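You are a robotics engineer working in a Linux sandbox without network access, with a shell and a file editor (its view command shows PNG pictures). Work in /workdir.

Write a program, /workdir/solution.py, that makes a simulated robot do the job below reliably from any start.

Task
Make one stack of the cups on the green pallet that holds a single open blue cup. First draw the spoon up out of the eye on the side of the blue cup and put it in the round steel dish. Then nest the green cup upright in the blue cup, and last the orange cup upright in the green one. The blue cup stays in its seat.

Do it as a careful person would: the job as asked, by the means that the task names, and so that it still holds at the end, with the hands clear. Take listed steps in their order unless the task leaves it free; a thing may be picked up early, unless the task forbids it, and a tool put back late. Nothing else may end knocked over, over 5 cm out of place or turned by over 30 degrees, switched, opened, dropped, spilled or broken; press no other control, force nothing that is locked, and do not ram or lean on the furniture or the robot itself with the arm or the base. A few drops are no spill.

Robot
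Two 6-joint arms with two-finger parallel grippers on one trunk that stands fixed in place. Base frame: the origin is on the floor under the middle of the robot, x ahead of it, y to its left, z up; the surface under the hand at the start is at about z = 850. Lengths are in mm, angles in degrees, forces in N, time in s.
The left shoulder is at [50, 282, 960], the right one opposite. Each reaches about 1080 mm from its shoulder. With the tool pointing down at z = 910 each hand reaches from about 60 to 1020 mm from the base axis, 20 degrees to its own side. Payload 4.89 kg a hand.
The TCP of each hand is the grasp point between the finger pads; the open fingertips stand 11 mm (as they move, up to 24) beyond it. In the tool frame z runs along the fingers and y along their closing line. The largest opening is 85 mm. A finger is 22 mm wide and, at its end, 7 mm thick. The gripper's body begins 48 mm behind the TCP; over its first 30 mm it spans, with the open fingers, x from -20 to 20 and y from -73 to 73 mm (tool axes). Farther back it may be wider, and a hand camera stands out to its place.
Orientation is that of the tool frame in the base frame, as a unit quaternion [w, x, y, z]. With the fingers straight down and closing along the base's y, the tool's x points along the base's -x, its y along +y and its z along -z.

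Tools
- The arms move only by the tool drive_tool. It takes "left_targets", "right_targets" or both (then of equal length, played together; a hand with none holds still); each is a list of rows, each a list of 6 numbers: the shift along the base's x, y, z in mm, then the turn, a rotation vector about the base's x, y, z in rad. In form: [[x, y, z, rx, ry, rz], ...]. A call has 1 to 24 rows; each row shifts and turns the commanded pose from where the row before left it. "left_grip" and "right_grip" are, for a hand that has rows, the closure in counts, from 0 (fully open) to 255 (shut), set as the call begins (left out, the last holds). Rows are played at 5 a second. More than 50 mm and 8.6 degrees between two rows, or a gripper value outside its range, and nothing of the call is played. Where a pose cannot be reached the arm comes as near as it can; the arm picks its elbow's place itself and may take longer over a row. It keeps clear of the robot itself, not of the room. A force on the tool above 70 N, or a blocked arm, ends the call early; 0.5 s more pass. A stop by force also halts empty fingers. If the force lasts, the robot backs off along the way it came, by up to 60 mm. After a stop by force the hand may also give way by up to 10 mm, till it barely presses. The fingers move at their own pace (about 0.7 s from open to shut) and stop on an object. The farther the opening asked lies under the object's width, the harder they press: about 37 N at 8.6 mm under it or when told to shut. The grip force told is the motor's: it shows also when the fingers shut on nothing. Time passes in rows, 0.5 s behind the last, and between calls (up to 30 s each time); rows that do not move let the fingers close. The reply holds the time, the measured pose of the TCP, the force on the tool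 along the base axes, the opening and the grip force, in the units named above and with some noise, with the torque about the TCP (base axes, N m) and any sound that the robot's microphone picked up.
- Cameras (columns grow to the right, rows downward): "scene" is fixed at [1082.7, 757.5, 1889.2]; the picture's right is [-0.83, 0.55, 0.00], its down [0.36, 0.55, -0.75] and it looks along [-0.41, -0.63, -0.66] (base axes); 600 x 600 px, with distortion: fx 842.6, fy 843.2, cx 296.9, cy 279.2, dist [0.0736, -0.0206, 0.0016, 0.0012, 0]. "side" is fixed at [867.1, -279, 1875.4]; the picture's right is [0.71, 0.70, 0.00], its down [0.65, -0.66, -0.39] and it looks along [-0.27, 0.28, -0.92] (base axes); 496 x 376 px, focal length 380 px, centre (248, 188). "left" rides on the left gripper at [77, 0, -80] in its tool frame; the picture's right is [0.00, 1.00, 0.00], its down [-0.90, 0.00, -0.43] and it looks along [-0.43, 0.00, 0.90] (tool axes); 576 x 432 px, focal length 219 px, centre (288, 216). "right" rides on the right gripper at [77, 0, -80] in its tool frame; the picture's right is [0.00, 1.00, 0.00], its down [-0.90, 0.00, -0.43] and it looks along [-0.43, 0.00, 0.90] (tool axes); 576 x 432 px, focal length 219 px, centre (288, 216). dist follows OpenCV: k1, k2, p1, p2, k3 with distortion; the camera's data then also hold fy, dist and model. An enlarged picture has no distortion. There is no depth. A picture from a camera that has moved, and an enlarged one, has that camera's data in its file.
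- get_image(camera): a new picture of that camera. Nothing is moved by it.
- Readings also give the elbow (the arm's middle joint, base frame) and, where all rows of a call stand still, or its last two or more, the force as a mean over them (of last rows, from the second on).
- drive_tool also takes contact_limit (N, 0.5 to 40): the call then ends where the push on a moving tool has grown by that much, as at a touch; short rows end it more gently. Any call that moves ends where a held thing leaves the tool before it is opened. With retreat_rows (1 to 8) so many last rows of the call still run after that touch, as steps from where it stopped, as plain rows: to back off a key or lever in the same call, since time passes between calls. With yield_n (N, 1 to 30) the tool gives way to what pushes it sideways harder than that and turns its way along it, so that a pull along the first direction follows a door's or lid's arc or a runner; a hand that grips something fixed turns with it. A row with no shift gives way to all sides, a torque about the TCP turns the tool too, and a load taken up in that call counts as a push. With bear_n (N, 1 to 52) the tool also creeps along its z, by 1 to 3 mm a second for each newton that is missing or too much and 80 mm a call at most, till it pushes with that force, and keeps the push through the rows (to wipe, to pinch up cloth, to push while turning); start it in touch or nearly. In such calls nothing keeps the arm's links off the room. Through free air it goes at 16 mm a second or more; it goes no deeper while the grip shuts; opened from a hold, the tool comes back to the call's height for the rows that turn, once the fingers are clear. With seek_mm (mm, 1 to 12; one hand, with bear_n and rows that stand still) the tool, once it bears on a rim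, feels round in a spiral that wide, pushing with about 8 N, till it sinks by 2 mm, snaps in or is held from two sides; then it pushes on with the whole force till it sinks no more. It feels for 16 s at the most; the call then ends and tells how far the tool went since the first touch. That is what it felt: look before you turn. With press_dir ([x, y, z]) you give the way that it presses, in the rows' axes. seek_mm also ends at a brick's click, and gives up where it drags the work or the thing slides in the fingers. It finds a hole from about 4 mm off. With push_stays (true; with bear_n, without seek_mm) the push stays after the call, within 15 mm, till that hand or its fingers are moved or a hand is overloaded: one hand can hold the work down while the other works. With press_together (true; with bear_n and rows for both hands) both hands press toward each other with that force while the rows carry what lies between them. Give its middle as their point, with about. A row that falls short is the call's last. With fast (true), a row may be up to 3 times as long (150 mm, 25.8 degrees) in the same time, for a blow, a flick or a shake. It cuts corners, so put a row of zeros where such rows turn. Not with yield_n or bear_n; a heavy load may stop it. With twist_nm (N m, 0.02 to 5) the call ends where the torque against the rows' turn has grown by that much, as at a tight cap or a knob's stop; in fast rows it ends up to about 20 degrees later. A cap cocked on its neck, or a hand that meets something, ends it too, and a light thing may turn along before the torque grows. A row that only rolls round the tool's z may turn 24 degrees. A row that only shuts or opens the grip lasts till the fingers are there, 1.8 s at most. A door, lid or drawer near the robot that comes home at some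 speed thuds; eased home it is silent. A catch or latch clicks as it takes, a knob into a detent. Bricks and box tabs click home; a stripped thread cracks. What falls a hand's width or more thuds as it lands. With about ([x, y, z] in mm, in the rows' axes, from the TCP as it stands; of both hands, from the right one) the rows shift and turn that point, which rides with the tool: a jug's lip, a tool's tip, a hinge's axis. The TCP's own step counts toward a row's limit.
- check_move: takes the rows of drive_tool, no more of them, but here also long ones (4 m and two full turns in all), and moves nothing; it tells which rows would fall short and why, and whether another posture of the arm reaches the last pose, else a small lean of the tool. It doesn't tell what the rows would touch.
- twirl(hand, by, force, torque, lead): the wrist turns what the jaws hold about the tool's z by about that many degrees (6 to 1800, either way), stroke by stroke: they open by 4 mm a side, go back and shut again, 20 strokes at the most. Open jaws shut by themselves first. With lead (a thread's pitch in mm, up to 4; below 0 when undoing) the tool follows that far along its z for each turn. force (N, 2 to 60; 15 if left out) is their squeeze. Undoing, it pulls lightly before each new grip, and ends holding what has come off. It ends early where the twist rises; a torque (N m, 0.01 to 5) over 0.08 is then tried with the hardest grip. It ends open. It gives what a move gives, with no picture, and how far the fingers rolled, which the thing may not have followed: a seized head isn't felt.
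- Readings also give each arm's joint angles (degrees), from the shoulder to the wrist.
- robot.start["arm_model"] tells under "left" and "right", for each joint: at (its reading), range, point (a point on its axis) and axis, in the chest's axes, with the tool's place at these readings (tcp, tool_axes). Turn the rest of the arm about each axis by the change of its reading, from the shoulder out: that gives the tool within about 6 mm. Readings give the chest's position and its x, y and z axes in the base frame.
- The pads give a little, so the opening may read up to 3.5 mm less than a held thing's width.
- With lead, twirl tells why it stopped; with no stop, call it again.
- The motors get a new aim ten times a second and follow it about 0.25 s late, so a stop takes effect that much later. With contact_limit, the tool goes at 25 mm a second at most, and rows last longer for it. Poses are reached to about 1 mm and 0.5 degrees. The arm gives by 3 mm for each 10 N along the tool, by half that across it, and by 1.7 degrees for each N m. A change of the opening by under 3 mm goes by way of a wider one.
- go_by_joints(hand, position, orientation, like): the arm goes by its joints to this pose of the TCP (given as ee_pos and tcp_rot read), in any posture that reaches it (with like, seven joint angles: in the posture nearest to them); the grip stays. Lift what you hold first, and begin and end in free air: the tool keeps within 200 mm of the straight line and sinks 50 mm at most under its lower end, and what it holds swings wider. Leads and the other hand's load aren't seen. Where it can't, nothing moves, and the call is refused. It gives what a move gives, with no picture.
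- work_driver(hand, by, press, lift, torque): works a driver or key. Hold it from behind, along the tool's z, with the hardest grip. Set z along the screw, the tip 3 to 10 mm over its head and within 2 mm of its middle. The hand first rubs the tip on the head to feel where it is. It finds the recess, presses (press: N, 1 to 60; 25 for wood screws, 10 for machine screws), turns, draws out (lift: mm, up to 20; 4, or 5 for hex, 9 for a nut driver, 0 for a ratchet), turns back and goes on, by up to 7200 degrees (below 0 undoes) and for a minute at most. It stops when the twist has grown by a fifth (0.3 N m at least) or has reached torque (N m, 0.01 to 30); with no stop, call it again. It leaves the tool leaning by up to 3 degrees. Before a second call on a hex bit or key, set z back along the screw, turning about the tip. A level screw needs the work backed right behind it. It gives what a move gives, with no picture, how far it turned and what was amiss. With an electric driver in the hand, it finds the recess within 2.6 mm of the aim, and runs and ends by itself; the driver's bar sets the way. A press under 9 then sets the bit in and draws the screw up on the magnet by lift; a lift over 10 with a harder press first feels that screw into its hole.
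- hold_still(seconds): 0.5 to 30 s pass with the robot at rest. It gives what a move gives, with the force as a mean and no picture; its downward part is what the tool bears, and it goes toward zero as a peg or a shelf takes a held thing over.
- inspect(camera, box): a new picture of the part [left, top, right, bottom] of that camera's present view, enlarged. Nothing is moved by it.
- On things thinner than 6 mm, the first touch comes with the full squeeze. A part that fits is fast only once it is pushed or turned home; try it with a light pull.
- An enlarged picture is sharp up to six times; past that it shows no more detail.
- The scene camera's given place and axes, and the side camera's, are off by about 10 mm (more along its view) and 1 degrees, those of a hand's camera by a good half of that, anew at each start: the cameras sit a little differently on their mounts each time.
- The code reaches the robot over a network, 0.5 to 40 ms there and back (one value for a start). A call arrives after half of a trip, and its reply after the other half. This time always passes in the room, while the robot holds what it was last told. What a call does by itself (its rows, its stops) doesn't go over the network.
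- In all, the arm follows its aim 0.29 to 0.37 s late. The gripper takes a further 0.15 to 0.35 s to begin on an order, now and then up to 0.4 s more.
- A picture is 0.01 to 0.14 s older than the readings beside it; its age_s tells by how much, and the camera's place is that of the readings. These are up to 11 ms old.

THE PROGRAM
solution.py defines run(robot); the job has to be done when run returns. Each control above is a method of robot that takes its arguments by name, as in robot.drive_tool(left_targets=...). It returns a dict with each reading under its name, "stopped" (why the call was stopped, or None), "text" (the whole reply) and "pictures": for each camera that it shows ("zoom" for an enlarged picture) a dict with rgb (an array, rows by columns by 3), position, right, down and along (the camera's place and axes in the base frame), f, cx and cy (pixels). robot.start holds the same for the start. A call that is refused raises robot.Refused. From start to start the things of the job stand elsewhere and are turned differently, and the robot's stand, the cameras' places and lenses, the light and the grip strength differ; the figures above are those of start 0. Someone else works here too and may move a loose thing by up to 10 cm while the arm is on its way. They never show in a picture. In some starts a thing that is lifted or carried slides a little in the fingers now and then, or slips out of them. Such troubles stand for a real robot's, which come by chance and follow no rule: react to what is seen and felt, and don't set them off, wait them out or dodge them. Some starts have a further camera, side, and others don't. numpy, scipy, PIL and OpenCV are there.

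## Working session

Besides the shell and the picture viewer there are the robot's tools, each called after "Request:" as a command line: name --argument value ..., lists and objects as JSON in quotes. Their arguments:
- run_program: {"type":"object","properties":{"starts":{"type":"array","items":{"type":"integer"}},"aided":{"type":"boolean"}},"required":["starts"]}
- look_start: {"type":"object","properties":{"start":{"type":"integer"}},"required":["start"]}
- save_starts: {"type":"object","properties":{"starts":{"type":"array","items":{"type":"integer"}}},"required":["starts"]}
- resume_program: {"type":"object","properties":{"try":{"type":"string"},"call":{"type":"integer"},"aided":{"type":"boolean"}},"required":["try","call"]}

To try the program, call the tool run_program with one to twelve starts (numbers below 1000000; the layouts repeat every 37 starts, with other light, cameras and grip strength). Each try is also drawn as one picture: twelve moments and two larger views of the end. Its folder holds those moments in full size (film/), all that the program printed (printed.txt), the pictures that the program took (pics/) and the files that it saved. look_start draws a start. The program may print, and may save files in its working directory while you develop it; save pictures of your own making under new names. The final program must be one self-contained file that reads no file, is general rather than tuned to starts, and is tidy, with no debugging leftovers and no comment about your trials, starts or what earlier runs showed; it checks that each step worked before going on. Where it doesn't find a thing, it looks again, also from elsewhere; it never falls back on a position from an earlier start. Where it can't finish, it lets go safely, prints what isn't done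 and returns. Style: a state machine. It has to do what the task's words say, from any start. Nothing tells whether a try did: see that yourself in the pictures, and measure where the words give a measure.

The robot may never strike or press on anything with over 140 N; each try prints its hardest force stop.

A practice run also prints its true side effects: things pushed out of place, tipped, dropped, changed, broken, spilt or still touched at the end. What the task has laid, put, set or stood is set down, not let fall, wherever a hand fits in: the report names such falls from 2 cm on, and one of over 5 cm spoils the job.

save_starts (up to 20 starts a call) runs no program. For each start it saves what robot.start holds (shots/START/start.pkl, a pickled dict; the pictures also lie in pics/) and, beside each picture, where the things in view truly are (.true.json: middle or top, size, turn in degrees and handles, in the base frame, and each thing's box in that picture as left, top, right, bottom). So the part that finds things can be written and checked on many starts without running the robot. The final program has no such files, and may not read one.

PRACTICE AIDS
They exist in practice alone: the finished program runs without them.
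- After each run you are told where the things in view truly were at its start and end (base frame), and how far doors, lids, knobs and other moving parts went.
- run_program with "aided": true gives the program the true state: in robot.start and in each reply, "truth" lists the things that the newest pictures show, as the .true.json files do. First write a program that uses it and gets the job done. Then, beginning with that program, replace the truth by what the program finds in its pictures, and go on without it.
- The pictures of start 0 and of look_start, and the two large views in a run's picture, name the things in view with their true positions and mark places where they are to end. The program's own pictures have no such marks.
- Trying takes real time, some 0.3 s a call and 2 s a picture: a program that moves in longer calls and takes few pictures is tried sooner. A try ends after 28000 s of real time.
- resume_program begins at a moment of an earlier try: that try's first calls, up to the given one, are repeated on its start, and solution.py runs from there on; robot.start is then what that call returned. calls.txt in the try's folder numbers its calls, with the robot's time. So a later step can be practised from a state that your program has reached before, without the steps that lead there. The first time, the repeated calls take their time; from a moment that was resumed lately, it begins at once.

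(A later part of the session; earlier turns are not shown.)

View /workdir/v/a.png

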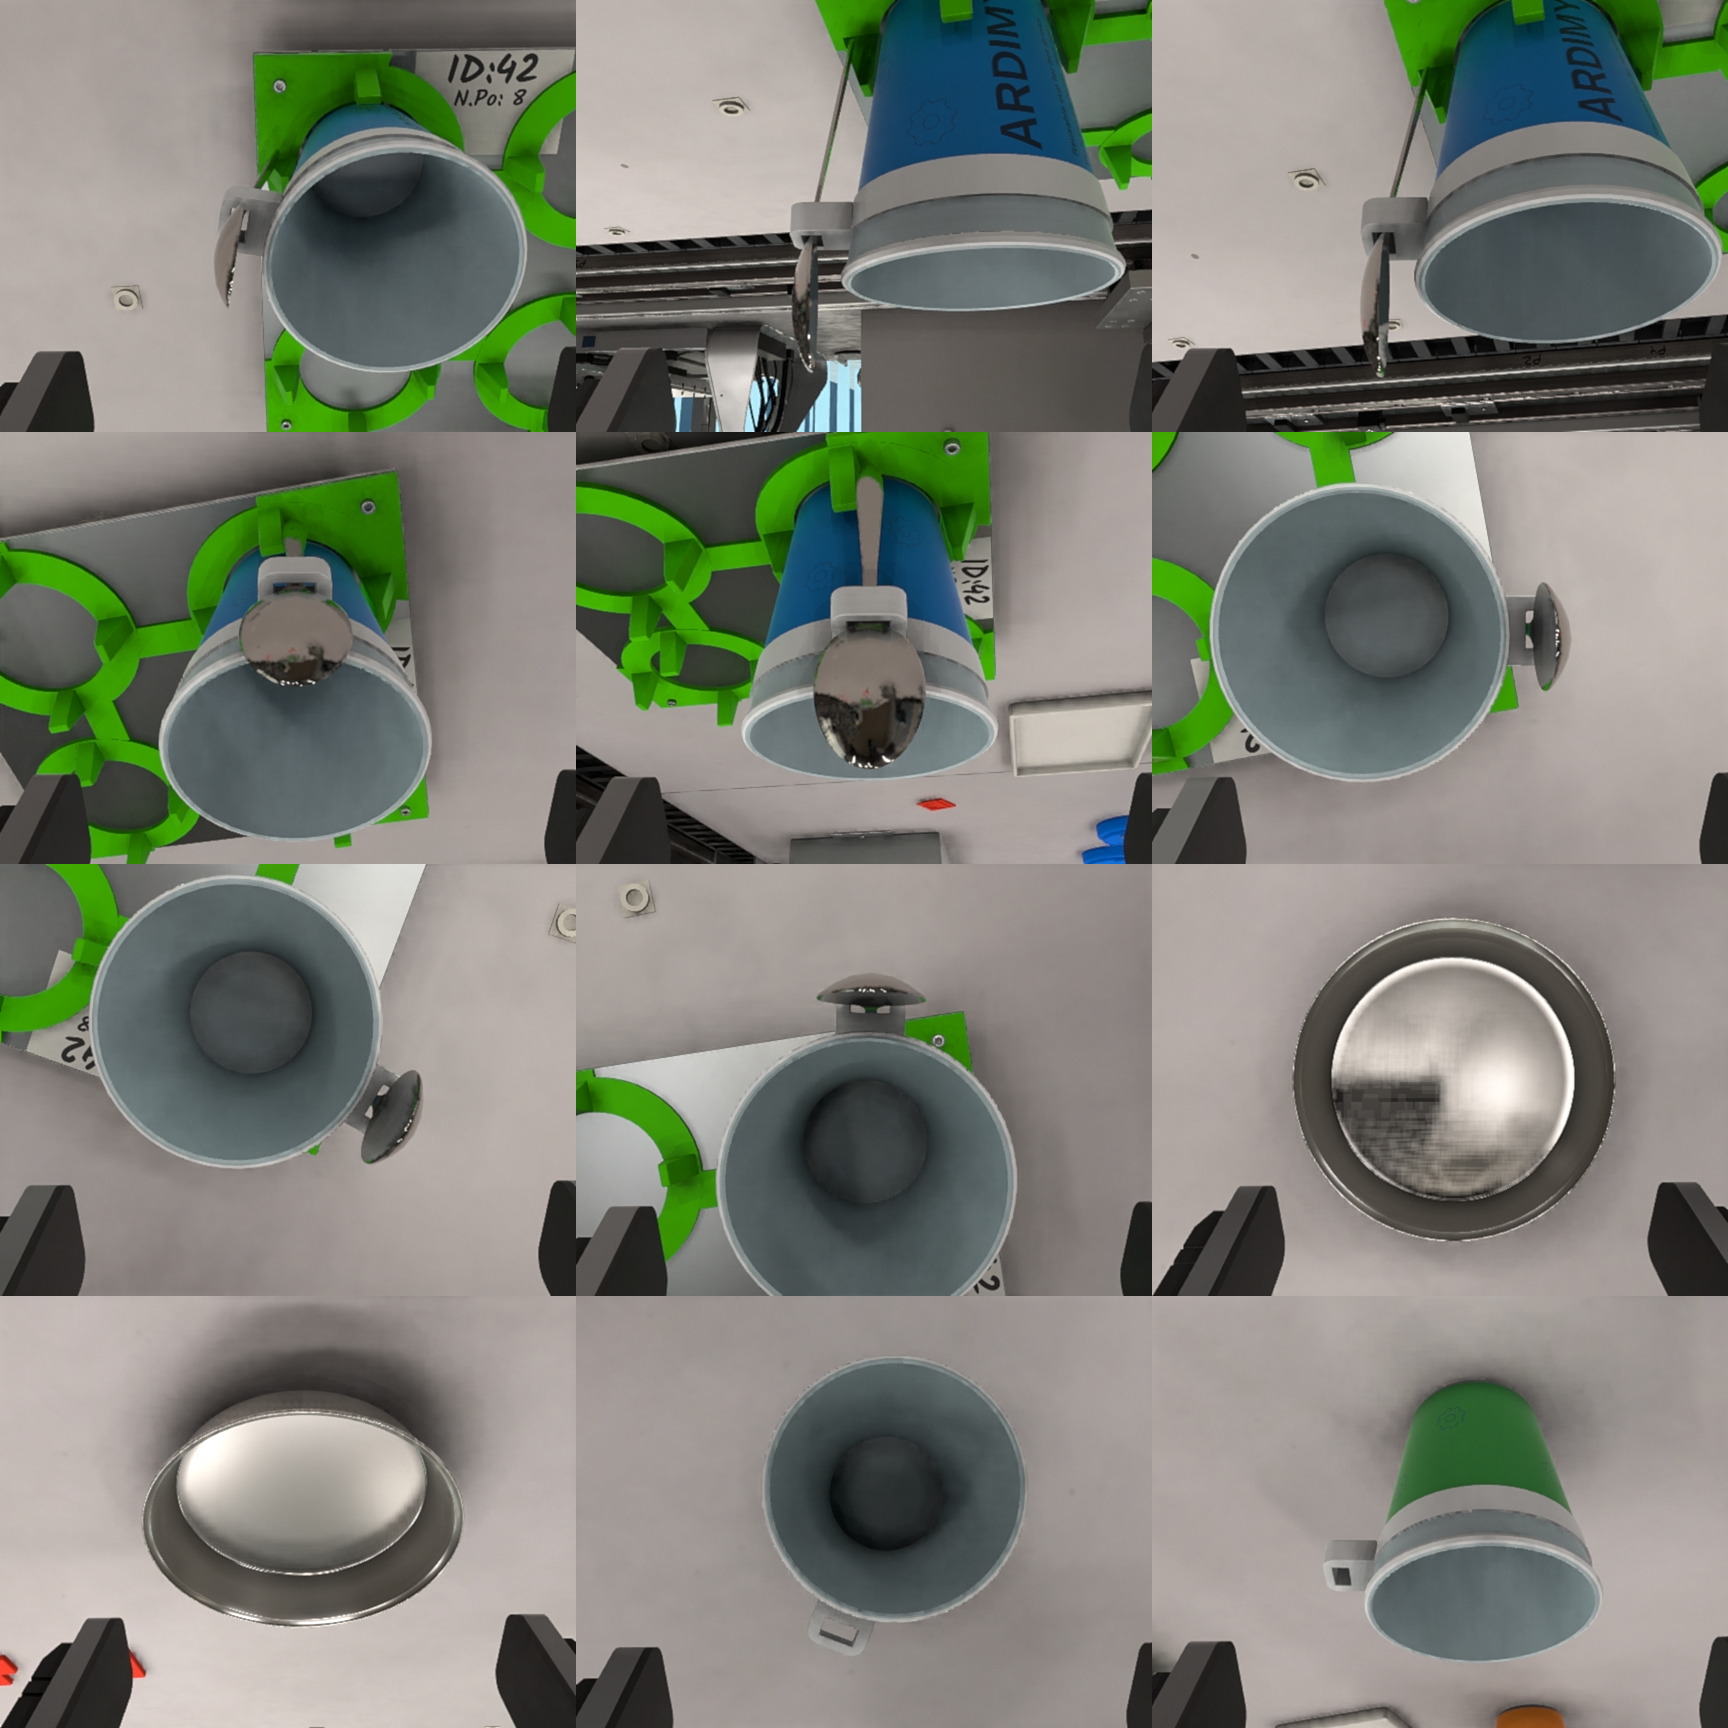

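View /workdir/v/b.png

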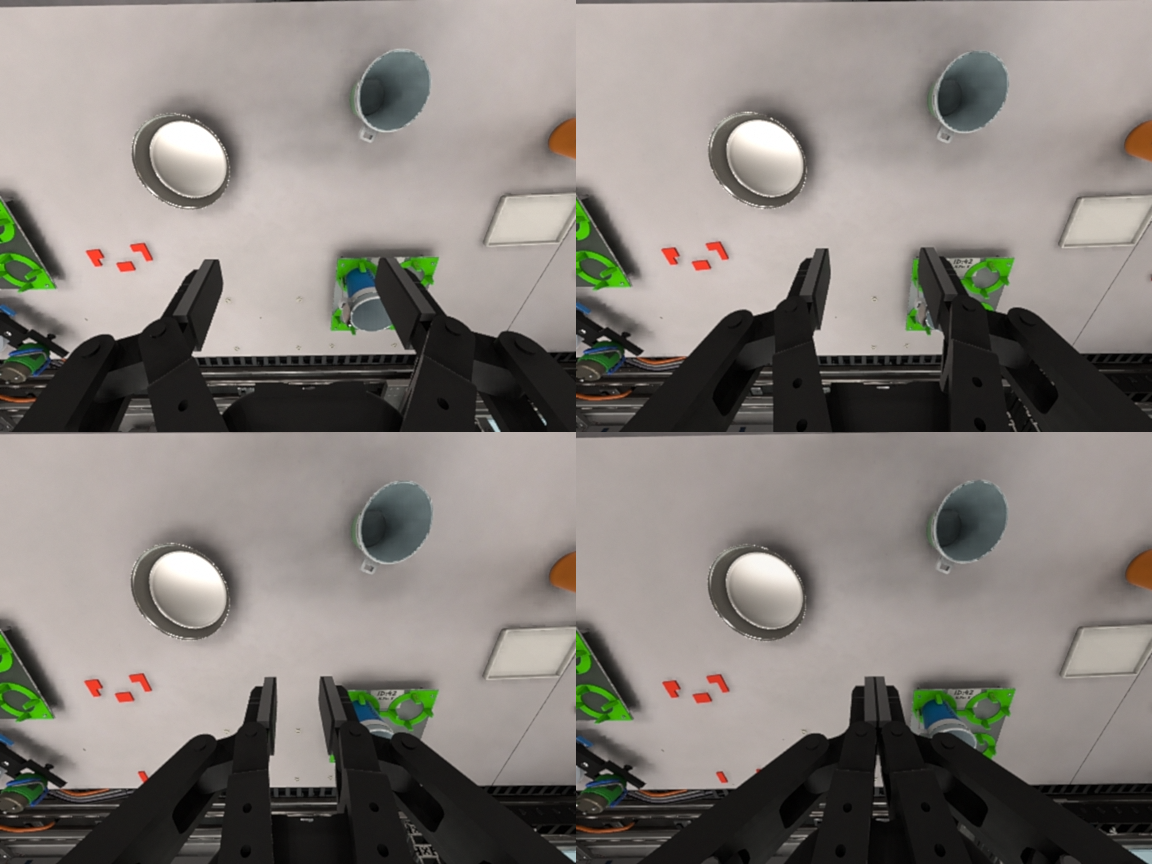

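```bash
cd /workdir; cat > geo.py <<'E'
import numpy as np, cv2, pickle
from scipy.spatial.transform import Rotation as Rot
from scipy.optimize import least_squares
from scipy.ndimage import map_coordinates, gaussian_filter1d, gaussian_filter
class View:
    def __init__(s,p):
        s.rgb=p['rgb']; s.p0=np.array(p['position'],float)
        A=np.column_stack([p['right'],p['down'],p['along']]); s.A0=Rot.from_matrix(A).as_matrix()
        s.f=p['f']; s.c=np.array([p['cx'],p['cy']]); s.set(np.zeros(7))
    def set(s,d):
        s.p=s.p0+s.A0@d[:3]; s.A=s.A0@Rot.from_rotvec(np.radians(d[3:6])).as_matrix(); s.k=1+d[6]/100
    def proj(s,X):
        d=(np.asarray(X)-s.p)@s.A
        return s.c+s.k*s.f*d[...,:2]/d[...,2:]-0.5
    def ray(s,u):
        u=np.asarray(u,float)+0.5
        d=np.concatenate([(u-s.c)/(s.k*s.f),np.ones(u.shape[:-1]+(1,))],-1)@s.A.T
        return d/np.linalg.norm(d,axis=-1,keepdims=True)
    def onz(s,u,z):
        d=s.ray(u); return s.p+d*((z-s.p[2])/d[...,2:])
def circ(C,R,n=90):
    t=np.arange(n)*2*np.pi/n
    return np.array(C)+R*np.c_[np.cos(t),np.sin(t),0*t]
def samp(im,u): return cv2.remap(im,u[...,0].astype(np.float32),u[...,1].astype(np.float32),cv2.INTER_LINEAR,borderMode=cv2.BORDER_REPLICATE)
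def strip(v,C,R,w,n=90,step=.5):
    u=v.proj(circ(C,R,n)); t=np.roll(u,-1,0)-np.roll(u,1,0); nr=np.c_[t[:,1],-t[:,0]]; nr/=np.linalg.norm(nr,axis=1)[:,None]
    if np.mean(np.sum(nr*(u-u.mean(0)),1))<0: nr=-nr
    s=np.arange(-w,w+.01,step)
    return u,nr,s,samp(v.rgb.astype(np.float32),u[:,None]+nr[:,None]*s[None,:,None])
def ridge(v,C,R,w):
    sc=v.f/np.linalg.norm(C-v.p)
    u,nr,s,S=strip(v,C,R,w+3*sc)
    g=np.log(S.mean(2)+8)
    r=-gaussian_filter1d(g,max(.9*sc,.8)/.5,axis=1,order=2)
    r[:,np.abs(s)>w]=-1
    return u,nr,s,r
def fit1(v,C,R=39.7):
    C=np.array(C,float)
    u,nr,s,r=ridge(v,C,R,40)
    r=np.clip(r/np.percentile(r,98),0,1)
    best=(-1,)
    for sc in np.arange(-8,8.1,1):
      for dx in range(-30,31):
        dy=np.arange(-30,31)[:,None]
        off=nr[:,0]*dx+nr[:,1]*dy+sc
        idx=np.clip(np.round((off-s[0])/.5).astype(int),0,len(s)-1)
        q=r[np.arange(len(u)),idx].mean(1); k=q.argmax()
        if q[k]>best[0]: best=(q[k],off[k])
    off=best[1]
    r=ridge(v,C,R,40)[3]
    r[np.abs(s[None]-off[:,None])>3]=-1
    k=r.argmax(1)
    return u+nr*s[k][:,None]
def ba(V,P,C0,R0,usef=True):
    def res(x):
        o=[]
        for v,p in zip(V,P):
            v.set(x[:7]); X=v.onz(p,x[9]); d=X[:,:2]-x[7:9]; r=np.linalg.norm(d,axis=1)
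            Q=np.c_[x[7:9]+d/r[:,None]*x[10],np.full(len(d),x[9])]
            T=Q+np.c_[-d[:,1],d[:,0],0*r]/r[:,None]*.1
            q=v.proj(Q); t=v.proj(T)-q; t/=np.linalg.norm(t,axis=1)[:,None]
            o.append((p-q)[:,0]*t[:,1]-(p-q)[:,1]*t[:,0])
        res.o=o
        return np.r_[np.concatenate(o),x[:3]/10,x[3:6],x[6]*(1 if usef else 1000)]
    r=least_squares(res,np.r_[np.zeros(7),C0,R0],loss='soft_l1',f_scale=.5)
    res(r.x); print(np.round(r.x,2),[round(float(np.median(np.abs(o))),2) for o in res.o])
    return r.x
E
cat > t1.py <<'E'
from geo import *
for run,C,n in (('003_start3',[687+1.5,32+8.4,972],8),('002_start4',[803.5,78.4,972],6)):
    L=pickle.load(open(f'runs/{run}/log.pkl','rb'))
    V=[View(r['pictures']['zoom']) for r in L if 'zoom' in r['pictures']][:n]
    P=[fit1(v,C) for v in V]
    P=[p[(p[:,0]>3)&(p[:,0]<572)&(p[:,1]>3)&(p[:,1]<428)] for p in P]
    x=ba(V,P,C,39.7); x=ba(V,P,C,39.7,False)
    pickle.dump(x,open(f'v/{run}.cal','wb'))
    S=[strip(v,x[7:10],x[10],20,360)[3].transpose(1,0,2) for v in V]
    cv2.imwrite(f'v/{run}.png',cv2.resize(np.vstack(S)[:,:,::-1],None,fx=3,fy=2))
E
python3 t1.py
```

```text
[-5.9800e+00 -1.7300e+00 -6.2700e+00 -8.1000e-01  3.0000e-02  4.3000e-01
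  2.0100e+00  6.8838e+02  3.9840e+01  9.7260e+02  4.0800e+01] [0.33, 0.38, 0.51, 0.62, 0.59, 0.37, 0.39, 0.35]
[-5.7600e+00 -1.2700e+00 -3.7100e+00 -6.7000e-01 -5.0000e-02  4.5000e-01
  0.0000e+00  6.8844e+02  3.9970e+01  9.7274e+02  4.1030e+01] [0.31, 0.4, 0.6, 0.63, 0.69, 0.33, 0.37, 0.35]
[-2.2200e+00  1.1100e+01 -2.8470e+01  1.6500e+00 -5.6000e-01  5.2000e-01
  7.0300e+00  8.0567e+02  8.1380e+01  9.7925e+02  4.3910e+01] [0.9, 1.38, 4.59, 1.09, 2.91, 2.74]
[-1.4100e+00  1.3230e+01 -2.3710e+01  2.2400e+00 -8.2000e-01  3.9000e-01
  0.0000e+00  8.0605e+02  8.3150e+01  9.8051e+02  4.5750e+01] [0.94, 1.19, 4.39, 1.24, 2.98, 2.73][ WARN:0@1.618] global loadsave.cpp:1063 imwrite_ Unsupported depth image for selected encoder is fallbacked to CV_8U.
```

View /workdir/v/003_start3.png

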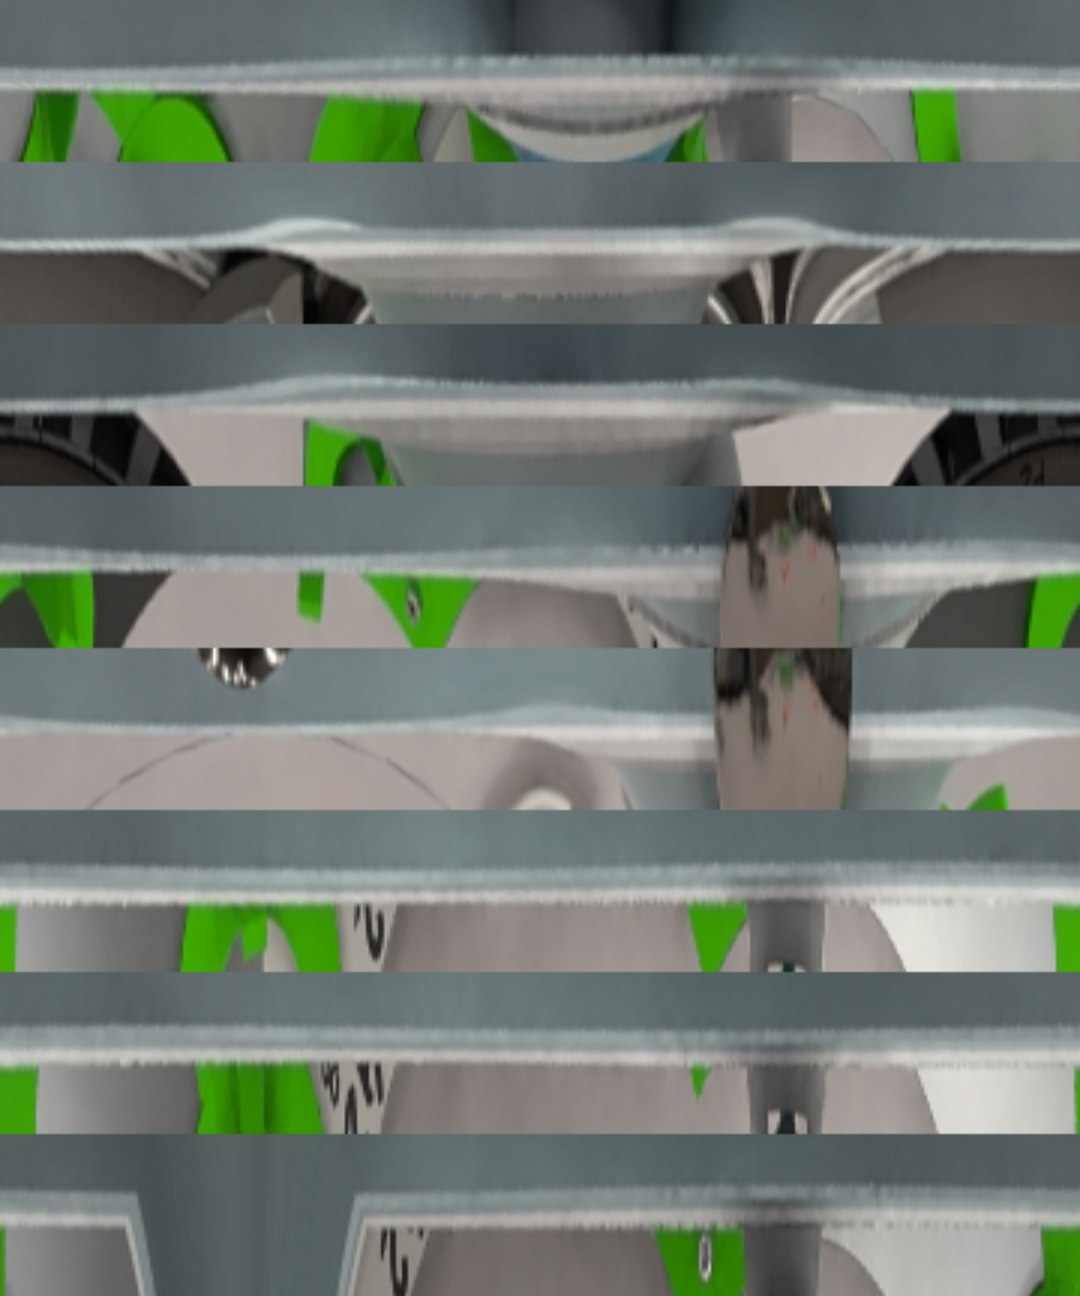

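```bash
cd /workdir; cat > t2.py <<'E'
from geo import *
L=pickle.load(open('runs/003_start3/log.pkl','rb')); x=pickle.load(open('v/003_start3.cal','rb'))
V=[View(r['pictures']['zoom']) for r in L if 'zoom' in r['pictures']]
for v in V: v.set(x[:7])
C=np.array([x[7],x[8],973.])
a=np.radians(-100); er=np.array([np.cos(a),np.sin(a),0]); et=np.array([-er[1],er[0],0]); ez=np.array([0,0,1.])
def ortho(v,O,e1,e2,r1,r2,k=6):
    A,B=np.meshgrid(np.arange(r1[0],r1[1],1/k),np.arange(r2[1],r2[0],-1/k))
    im=samp(v.rgb,v.proj(O+A[...,None]*e1+B[...,None]*e2))[:,:,::-1].copy()
    for g in range(-200,200,10):
        if r1[0]<=g<r1[1]:
            c=int((g-r1[0])*k); im[::3,c]=(0,255,255); cv2.putText(im,str(g),(c+2,12),0,.4,(0,0,255))
        if r2[0]<g<=r2[1]:
            c=int((r2[1]-g)*k); im[c,::3]=(0,255,255); cv2.putText(im,str(g),(2,c-2),0,.4,(0,0,255))
    return im
cv2.imwrite('v/a.png',np.hstack([ortho(V[1],C,er,ez,(10,70),(-105,35),8),ortho(V[2],C,er,ez,(10,70),(-105,35),8),ortho(V[4],C+er*52,et,ez,(-30,30),(-105,35),8)]))
G=np.array([362-8.5*np.cos(np.radians(-21)),17-8.5*np.sin(np.radians(-21)),945-19]); a=np.radians(-21); e1=np.array([np.cos(a),np.sin(a),0]); e2=np.array([-e1[1],e1[0],0])
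cv2.imwrite('v/b.png',np.hstack([ortho(V[10],G+[0,0,5],e1,e2,(-50,70),(-50,50),7),ortho(V[11],G+[0,0,19],e1,ez,(-50,70),(-98,2),7)]))
cv2.imwrite('v/c.png',np.hstack([ortho(V[8],np.array([446,-271,892.]),np.array([1.,0,0]),np.array([0,1.,0]),(-85,85),(-85,85),5),ortho(V[8],np.array([446,-271,853.]),np.array([1.,0,0]),np.array([0,1.,0]),(-85,85),(-85,85),5)]))
E
python3 t2.py
```

```text
(no output)
```

View /workdir/v/a.png

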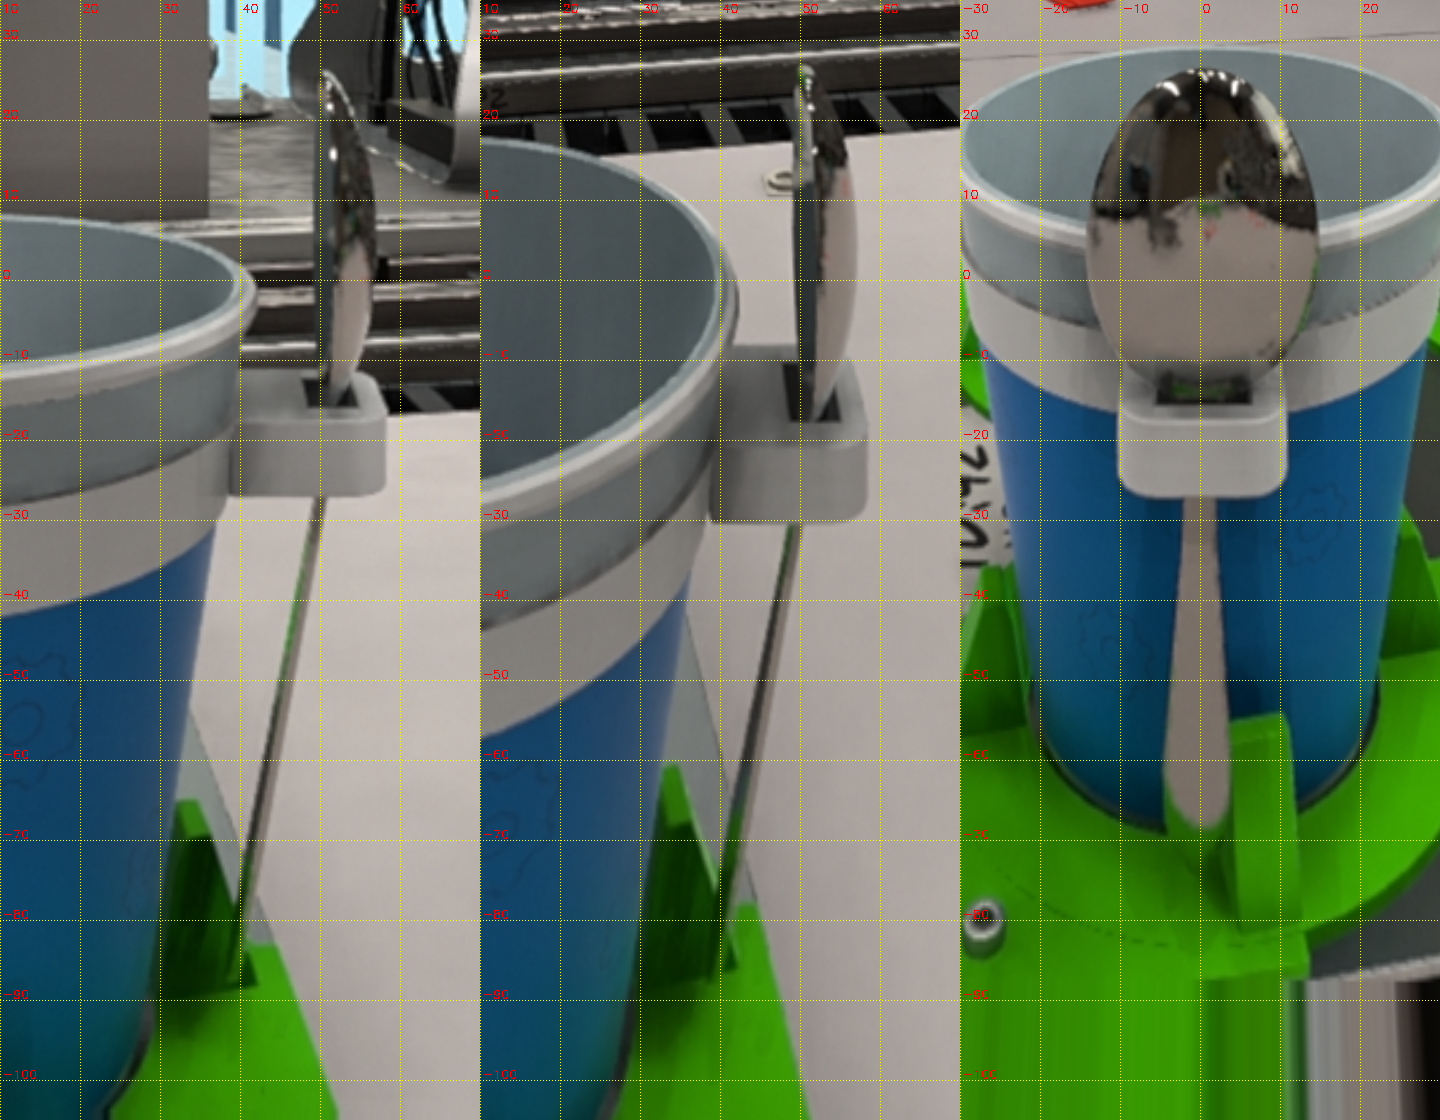

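View /workdir/v/b.png

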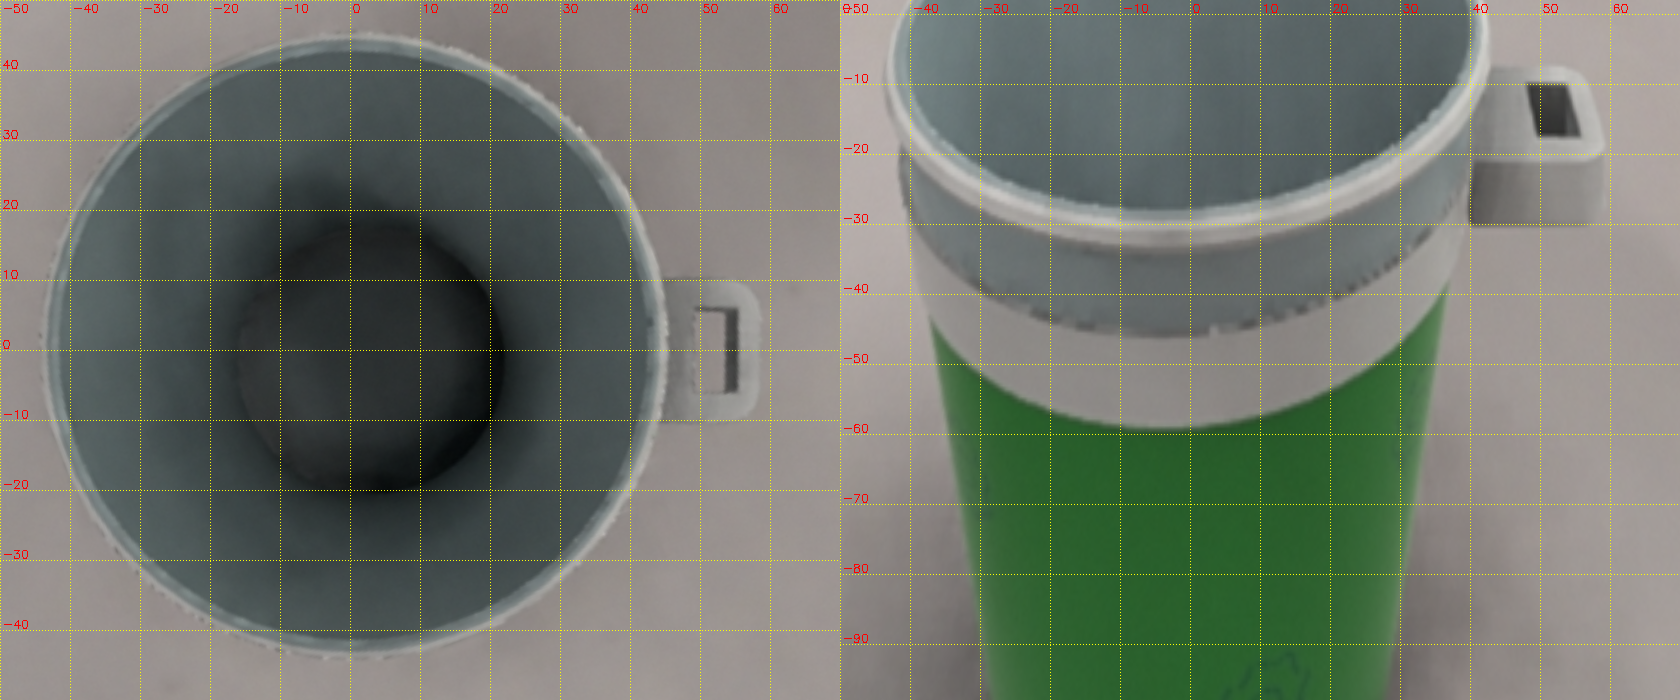

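View /workdir/v/c.png

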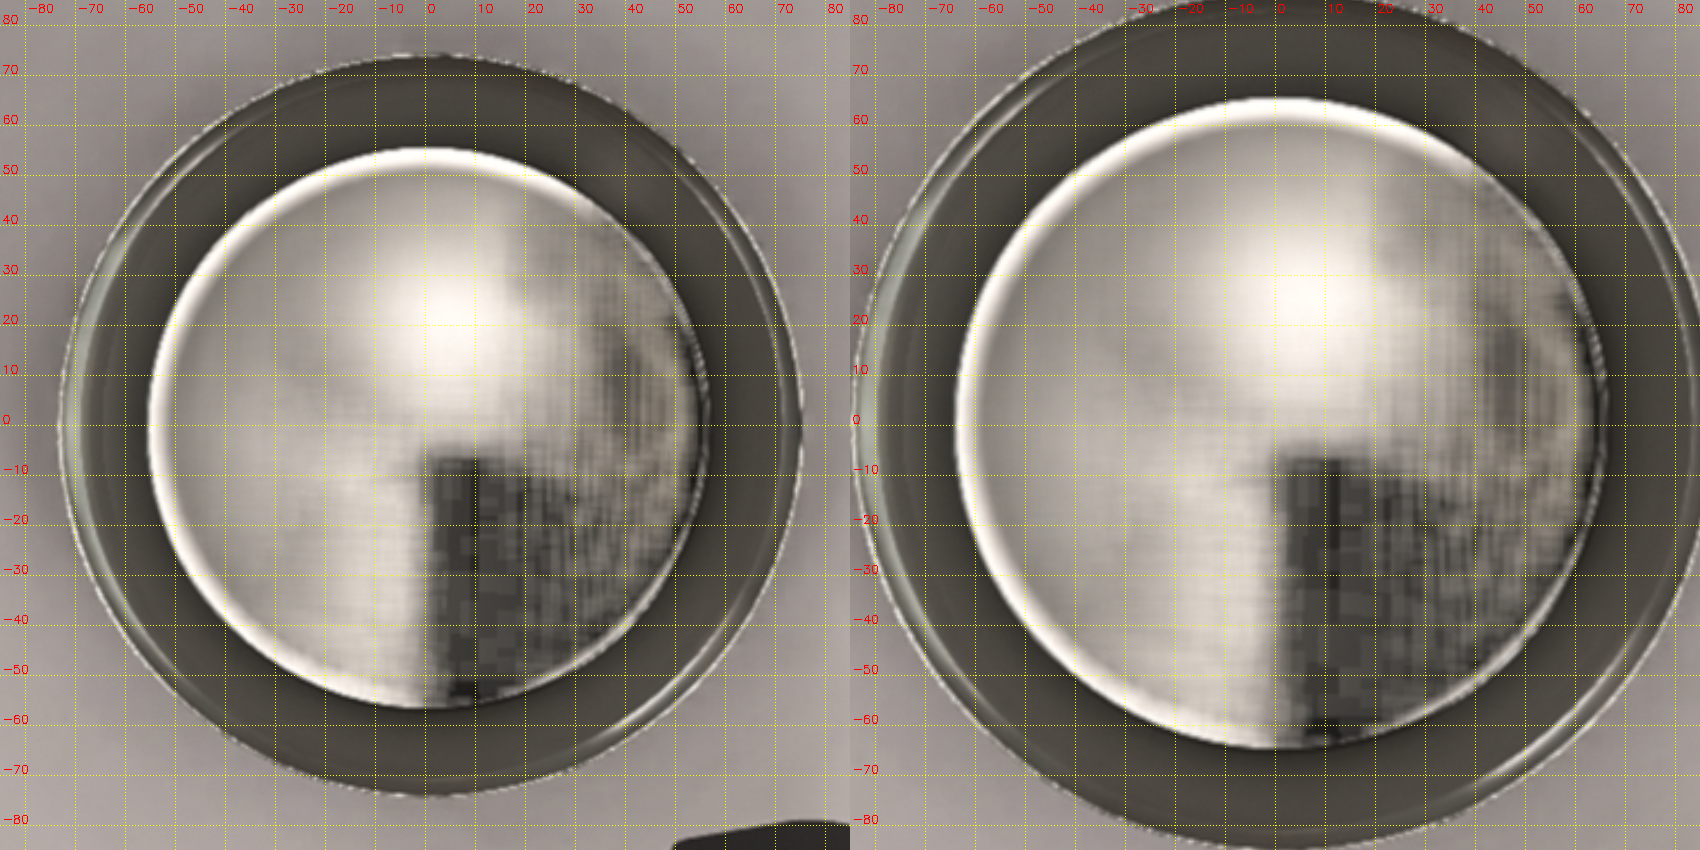

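```bash
cd /workdir; cat > aided.py <<'E'
import numpy as np, pickle, cv2
from scipy.spatial.transform import Rotation as Rot
UP=np.array([0,0,1.])
def unit(v): v=np.asarray(v,float); return v/np.linalg.norm(v)
def heading(a): return np.array([np.cos(np.radians(a)),np.sin(np.radians(a)),0.])
def turn(axis,deg): return Rot.from_rotvec(unit(axis)*np.radians(deg)).as_matrix()
def frame(z,x):
    z=unit(z); x=unit(x-z*(x@z)); return np.column_stack([x,np.cross(z,x),z])
def quat2R(q): return Rot.from_quat([q[1],q[2],q[3],q[0]]).as_matrix()
class Arm:
    def __init__(s,robot,name):
        s.r=robot; s.n=name; s.last=robot.start; s.aim=s.pose(); s.log=[]
        s.base=np.array([60,420. if name=='left' else -420.,960]); s.off=-134 if name=='left' else 134
    def pose(s): return np.array(s.last[s.n+'_ee_pos']),quat2R(s.last[s.n+'_tcp_rot'])
    def width(s): return s.last[s.n+'_gripper_width']
    def joints(s,p,R):
        z=R[:,2]; w=p-242*z-s.base
        az=np.arctan2(w[1],w[0])-np.arcsin(s.off/np.hypot(w[0],w[1]))
        u=heading(np.degrees(az)); v=np.cross(UP,u); a=unit(np.cross(z,v)); q=w-100*a
        roll=np.degrees(np.arctan2(np.cross(-a,R[:,0])@z,-a@R[:,0]))
        return np.degrees(az),np.hypot(q@u,q[2]),roll
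    def go(s,p,R,step=35,grip=None,rest=1,**k):
        p0,R0=s.aim; p=np.array(p,float)
        a0=s.joints(p0,R0); a1=s.joints(p,R)
        yaw=(a1[0]-a1[2])-(a0[0]-a0[2])
        rv=Rot.from_matrix(R@(turn(UP,yaw)@R0).T).as_rotvec()
        rv=Rot.from_matrix(turn(UP,-yaw)@R@R0.T).as_rotvec()
        n=int(max(1,np.ceil(np.linalg.norm(p-p0)/step),np.ceil((abs(yaw)+np.degrees(np.linalg.norm(rv)))/8)))
        Rs=[turn(UP,yaw*i/n)@Rot.from_rotvec(rv*i/n).as_matrix()@R0 for i in range(n+1)]
        rows=[list(np.r_[(p-p0)/n,Rot.from_matrix(Rs[i+1]@Rs[i].T).as_rotvec()]) for i in range(n)]+[[0.]*6]*rest
        while rows:
            a={s.n+'_targets':rows[:24]}; rows=rows[24:]
            if grip is not None: a[s.n+'_grip']=int(np.clip(255-grip*3,0,255))
            s.last=s.r.drive_tool(**a,**k)
            if s.last['stopped']: break
        p1,R1=s.pose()
        e=np.degrees(Rot.from_matrix(R1@R.T).magnitude())
        s.aim=(p1,R1) if s.last['stopped'] or np.linalg.norm(p1-p)>4 or e>2.5 else (p,R)
        print(s.n,'t',s.last['time'],np.round(p),'err',np.round(p1-p,1),e.round(2),'stop',s.last['stopped'],'w',s.width(),s.last[s.n+'_grasp_force'],'F',s.last[s.n+'_wrist_force'],np.round(a1),s.last[s.n+'_joint angles'],[l for l in s.last['text'].split('\n') if 'sound' in l or 'heard' in l])
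    def grip(s,w,rest=4): s.go(*s.aim,grip=w,rest=rest)
    def pic(s,tag,cam=None):
        r=s.r.get_image(camera=cam or s.n); r['tag']=tag; r['pose']=s.pose(); s.log.append(r)
        print('  PIC',tag,[(t['name'][:6],t['centre'],t['yaw'],t['tilt'],t['foot_top_z']) for t in r['truth'] if t['name'] in('cup','coffee spoon','steel parts dish')])
        return r['truth']
def rim(t):
    c=np.array(t['centre'],float)-8.5*heading(t['yaw']); c[2]=t['foot_top_z'][1]; return c
def near(tr,name,p): return min([t for t in tr if t['name']==name],key=lambda t:np.linalg.norm(np.array(t['centre'])[:2]-p[:2]))
def pinch(c,psi,side):
    e=heading(psi); z=-(UP*np.cos(np.radians(8.5))+e*np.sin(np.radians(8.5)))
    R=frame(z,side*np.cross(UP,e))
    return c+39.2*e+z*(19-24),R
def run(robot):
    A={n:Arm(robot,n) for n in('left','right')}; a=A['right']
    tr=robot.start['truth']
    cups=[t for t in tr if t['name']=='cup']; green,blue,orange=cups
    dish=np.array([t for t in tr if t['name']=='steel parts dish'][0]['centre'],float); dish[2]=853
    DOWN=np.diag([-1.,1,-1])
    park={'left':[400,480,1200],'right':[400,-480,1200]}
    A['left'].go(park['left'],DOWN)
    C=rim(blue); er=heading(blue['yaw']); tau=np.radians(45)
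    z=-(np.sin(tau)*er+np.cos(tau)*UP); R=frame(z,er)
    G=C+51.5*er+3*UP; P=G+z*(7-23.3)
    a.go(P-z*60+UP*60,R,grip=48); a.go(P-z*40,R); a.pic('pre'); a.go(P,R,step=8,contact_limit=6); a.pic('at')
    a.grip(0); a.pic('gripped')
    d=unit(UP+0.188*er)
    a.go(P+d*40,R,step=5); a.pic('half'); a.go(P+d*90,R,step=5); a.pic('out'); a.pic('out','scene')
    e=unit((a.base-dish)*[1,1,0]); el=np.radians(68)
    z2=-(np.cos(el)*e+np.sin(el)*UP); R2=frame(z2,-e)
    G2=dish+34*e+UP*14; P2=G2+z2*(7-23.3)
    a.go(P2+UP*150,R2); t=a.pic('over')
    dish[:2]=near(t,'steel parts dish',dish)['centre'][:2]; G2=dish+34*e+UP*14; P2=G2+z2*(7-23.3)
    a.go(P2+UP*40,R2); a.pic('low'); a.go(P2,R2,step=3,contact_limit=5); a.pic('down'); a.pic('down','scene')
    a.grip(40); a.go(P2-z2*60,R2,step=15); a.pic('released'); a.go(P2+UP*220,R2)
    top=C.copy()
    for cup in (green,orange):
        c=rim(cup)
        n=min(A,key=lambda n:np.linalg.norm((A[n].base-C)[:2])+.5*np.linalg.norm((A[n].base-c)[:2]))
        if A[n] is not a: a.go(park[a.n],DOWN); a=A[n]
        b=a.base-top; psi2=np.degrees(np.arctan2(b[1],b[0]))
        def best(cup):
            c=rim(cup)
            return min([(abs(q-psi2)+.2*abs(a.joints(*pinch(c,q,sd))[2]),q,sd) for q in psi2+np.arange(-90,91,10) for sd in(1,-1) if heading(q)@heading(cup['yaw'])<.7 and abs(a.joints(*pinch(c,q,sd))[2])<165])[1:]
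        for k in range(3):
            psi,sd=best(cup); P,R=pinch(c,psi,sd)
            a.go([P[0],P[1],1100],R,grip=26); a.go(P-R[:,2]*60,R); cup=near(a.pic('precup'),'cup',c)
            if np.linalg.norm(rim(cup)-c)<3: break
            c=rim(cup); print('MOVED')
        a.go(P,R,step=8,contact_limit=6); a.grip(0); a.pic('pinched')
        a.go(P+UP*30,R,step=10); a.pic('lifted')
        if a.width()<1: print('LOST'); a.pic('lost','scene'); break
        a.go(P+UP*160,R,step=25)
        if a.width()<1: print('LOST'); a.pic('lost','scene'); break
        P2,R2=pinch(top+UP*24,psi2,sd)
        T=turn(np.cross(UP,heading(psi2)),8); bot=top+UP*12; Ph=bot+T@(P2+UP*83-bot)
        a.go(Ph,T@R2,step=25); a.pic('above')
        if a.width()<1: print('LOST'); a.pic('lost','scene'); break
        a.go(P2+UP*45,R2,step=8); a.go(P2+UP*8,R2,step=5,contact_limit=5); a.pic('in');a.go(P2-UP*6,R2,step=1,contact_limit=3); a.pic('touch')
        print('touch at',a.pose()[0]-P2)
        a.grip(20); a.go(a.aim[0]-R2[:,2]*35,R2,step=8); a.pic('nested')
        top=top+UP*24
        a.go(a.aim[0]+heading(psi2)*80+UP*40,R2)
    a.go(park[a.n],DOWN); a.pic('end','scene')
    pickle.dump(A['right'].log+A['left'].log,open('log.pkl','wb'))
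E
cp aided.py solution.py
```

```text
(no output)
```

Request:
run_program --starts '[3]' --aided true

```text
start 3: the program ran to its end; ended at 109 s after 69 calls; force stops 0; side effects: coffee spoon was let fall 5 cm into its place; picture: runs/004_start3/film.png
truly, at the start (base frame, mm): coffee spoon middle [679.0, -7.0, 942.0], turned -24.0 degrees; steel parts dish middle [446.0, -271.0, 871.0], turned -67.0 degrees; cup middle [362.0, 17.0, 898.0], turned -21.0 degrees; cup middle [687.0, 32.0, 925.0], turned -100.0 degrees; cup middle [412.0, 367.0, 898.0], turned 112.0 degrees; puzzle tray middle [570.0, 370.0, 856.0], turned -88.0 degrees
truly, at the end (base frame, mm): coffee spoon middle [630.0, -140.0, 853.0], turned -64.0 degrees; steel parts dish middle [446.0, -271.0, 871.0], turned -67.0 degrees; cup middle [697.0, 36.0, 950.0], turned -16.0 degrees; cup middle [688.0, 30.0, 925.0], turned -96.0 degrees; cup middle [688.0, 47.0, 974.0], turned 100.0 degrees; lid stopper middle [478.0, 685.0, 872.0], turned to 0.0 degrees (shut 0.0, open 80.0); puzzle tray middle [570.0, 370.0, 856.0], turned -88.0 degrees; cup lid middle [469.0, 704.0, 860.0], turned 110.0 degrees; L-shaped puzzle piece middle [634.0, -414.0, 853.0], turned -172.0 degrees; stepped puzzle piece middle [646.0, -512.0, 853.0], turned -174.0 degrees; puzzle tile middle [670.0, -459.0, 853.0], turned -84.0 degrees; cup pallet middle [600.0, -705.0, 875.0], turned -90.0 degrees
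truly, parts that move: lid stopper turns from 0 (shut) to 80 (open) degrees: 0 at the start, 0 to 0 on the way, 0 at the end
1.7 F [-0.2, -0.3, -1.3] [-19. 641. -78.] [19.4, 22.0, 0.0, 76.6, 107.1, 88.4, 78.6] []
left t 98.1 [ 654.   61. 1034.] err [ 1.6 -0.   1.9] 0.38 stop None w 4.7 21.7 F [1.2, 0.9, 0.9] [-19. 622. -78.] [19.3, 22.9, 0.0, 80.6, 112.0, 88.2, 78.6] []
  PIC in [('coffee', [630.0, -140.0, 853.0], -64.0, 174, [838.0, 869.0]), ('steel ', [446.0, -271.0, 871.0], -67.0, 0, [850.0, 892.0]), ('cup', [697.0, 37.0, 951.0], -18.0, 1, [902.0, 999.0]), ('cup', [688.0, 31.0, 925.0], -98.0, 0, [877.0, 973.0]), ('cup', [688.0, 48.0, 982.0], 100.0, 3, [931.0, 1032.0])]
left t 100.7 [ 654.   61. 1020.] err [ 2.  -0.   8.7] 0.38 stop stopped in row 10 (left hand): the force on the tool changed by as much as was asked; the commanded pose now lies on the row's line, as far along as the tool got w 4.7 22.0 F [0.5, 1.1, 0.9] [-19. 616. -78.] [19.3, 23.2, 0.0, 81.3, 112.9, 88.3, 78.5] []
  PIC touch [('coffee', [630.0, -140.0, 853.0], -64.0, 174, [838.0, 869.0]), ('steel ', [446.0, -271.0, 871.0], -67.0, 0, [850.0, 892.0]), ('cup', [698.0, 37.0, 951.0], -16.0, 2, [902.0, 1000.0]), ('cup', [689.0, 31.0, 926.0], -96.0, 1, [877.0, 975.0]), ('cup', [689.0, 49.0, 975.0], 100.0, 2, [925.0, 1025.0])]
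touch at [ 2.01025008 -0.02097812  2.65492068]
left t 102.7 [ 656.   61. 1029.] err [0.  0.1 0.1] 0.0 stop None w 20.0 0.1 F [-0.5, -0.4, 0.1] [-19. 620. -79.] [19.3, 23.2, 0.0, 81.3, 112.9, 88.3, 78.5] []
left t 104.5 [ 652.   64. 1063.] err [-0.7  0.4  0.4] 0.44 stop None w 20.0 0.0 F [-0.4, 0.1, 0.1] [-19. 634. -78.] [19.2, 21.6, 0.0, 78.1, 107.7, 88.3, 77.9] []
  PIC nested [('coffee', [630.0, -140.0, 853.0], -64.0, 174, [838.0, 869.0]), ('steel ', [446.0, -271.0, 871.0], -67.0, 0, [850.0, 892.0]), ('cup', [697.0, 36.0, 950.0], -16.0, 0, [903.0, 998.0]), ('cup', [688.0, 30.0, 925.0], -96.0, 0, [877.0, 973.0]), ('cup', [688.0, 47.0, 974.0], 100.0, 0, [926.0, 1022.0])]
left t 106.0 [ 583.  105. 1103.] err [-1.  -0.2 -0.7] 0.44 stop None w 20.0 0.0 F [-0.8, 0.1, 0.5] [-18. 589. -77.] [17.6, 9.8, 0.0, 87.6, 105.4, 88.0, 76.4] []
left t 109.4 [ 400.  480. 1200.] err [ 2.1 -1.4 -0.9] 0.53 stop None w 20.0 0.0 F [-0.1, 0.0, 0.9] [ 33. 529.  33.] [-32.3, -22.3, 0.0, 99.3, 77.0, 90.2, -32.8] []
  PIC end [('coffee', [630.0, -140.0, 853.0], -64.0, 174, [838.0, 869.0]), ('steel ', [446.0, -271.0, 871.0], -67.0, 0, [850.0, 892.0]), ('cup', [697.0, 36.0, 950.0], -16.0, 0, [903.0, 998.0]), ('cup', [688.0, 30.0, 925.0], -96.0, 0, [877.0, 973.0]), ('cup', [688.0, 47.0, 974.0], 100.0, 0, [926.0, 1022.0])]
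```

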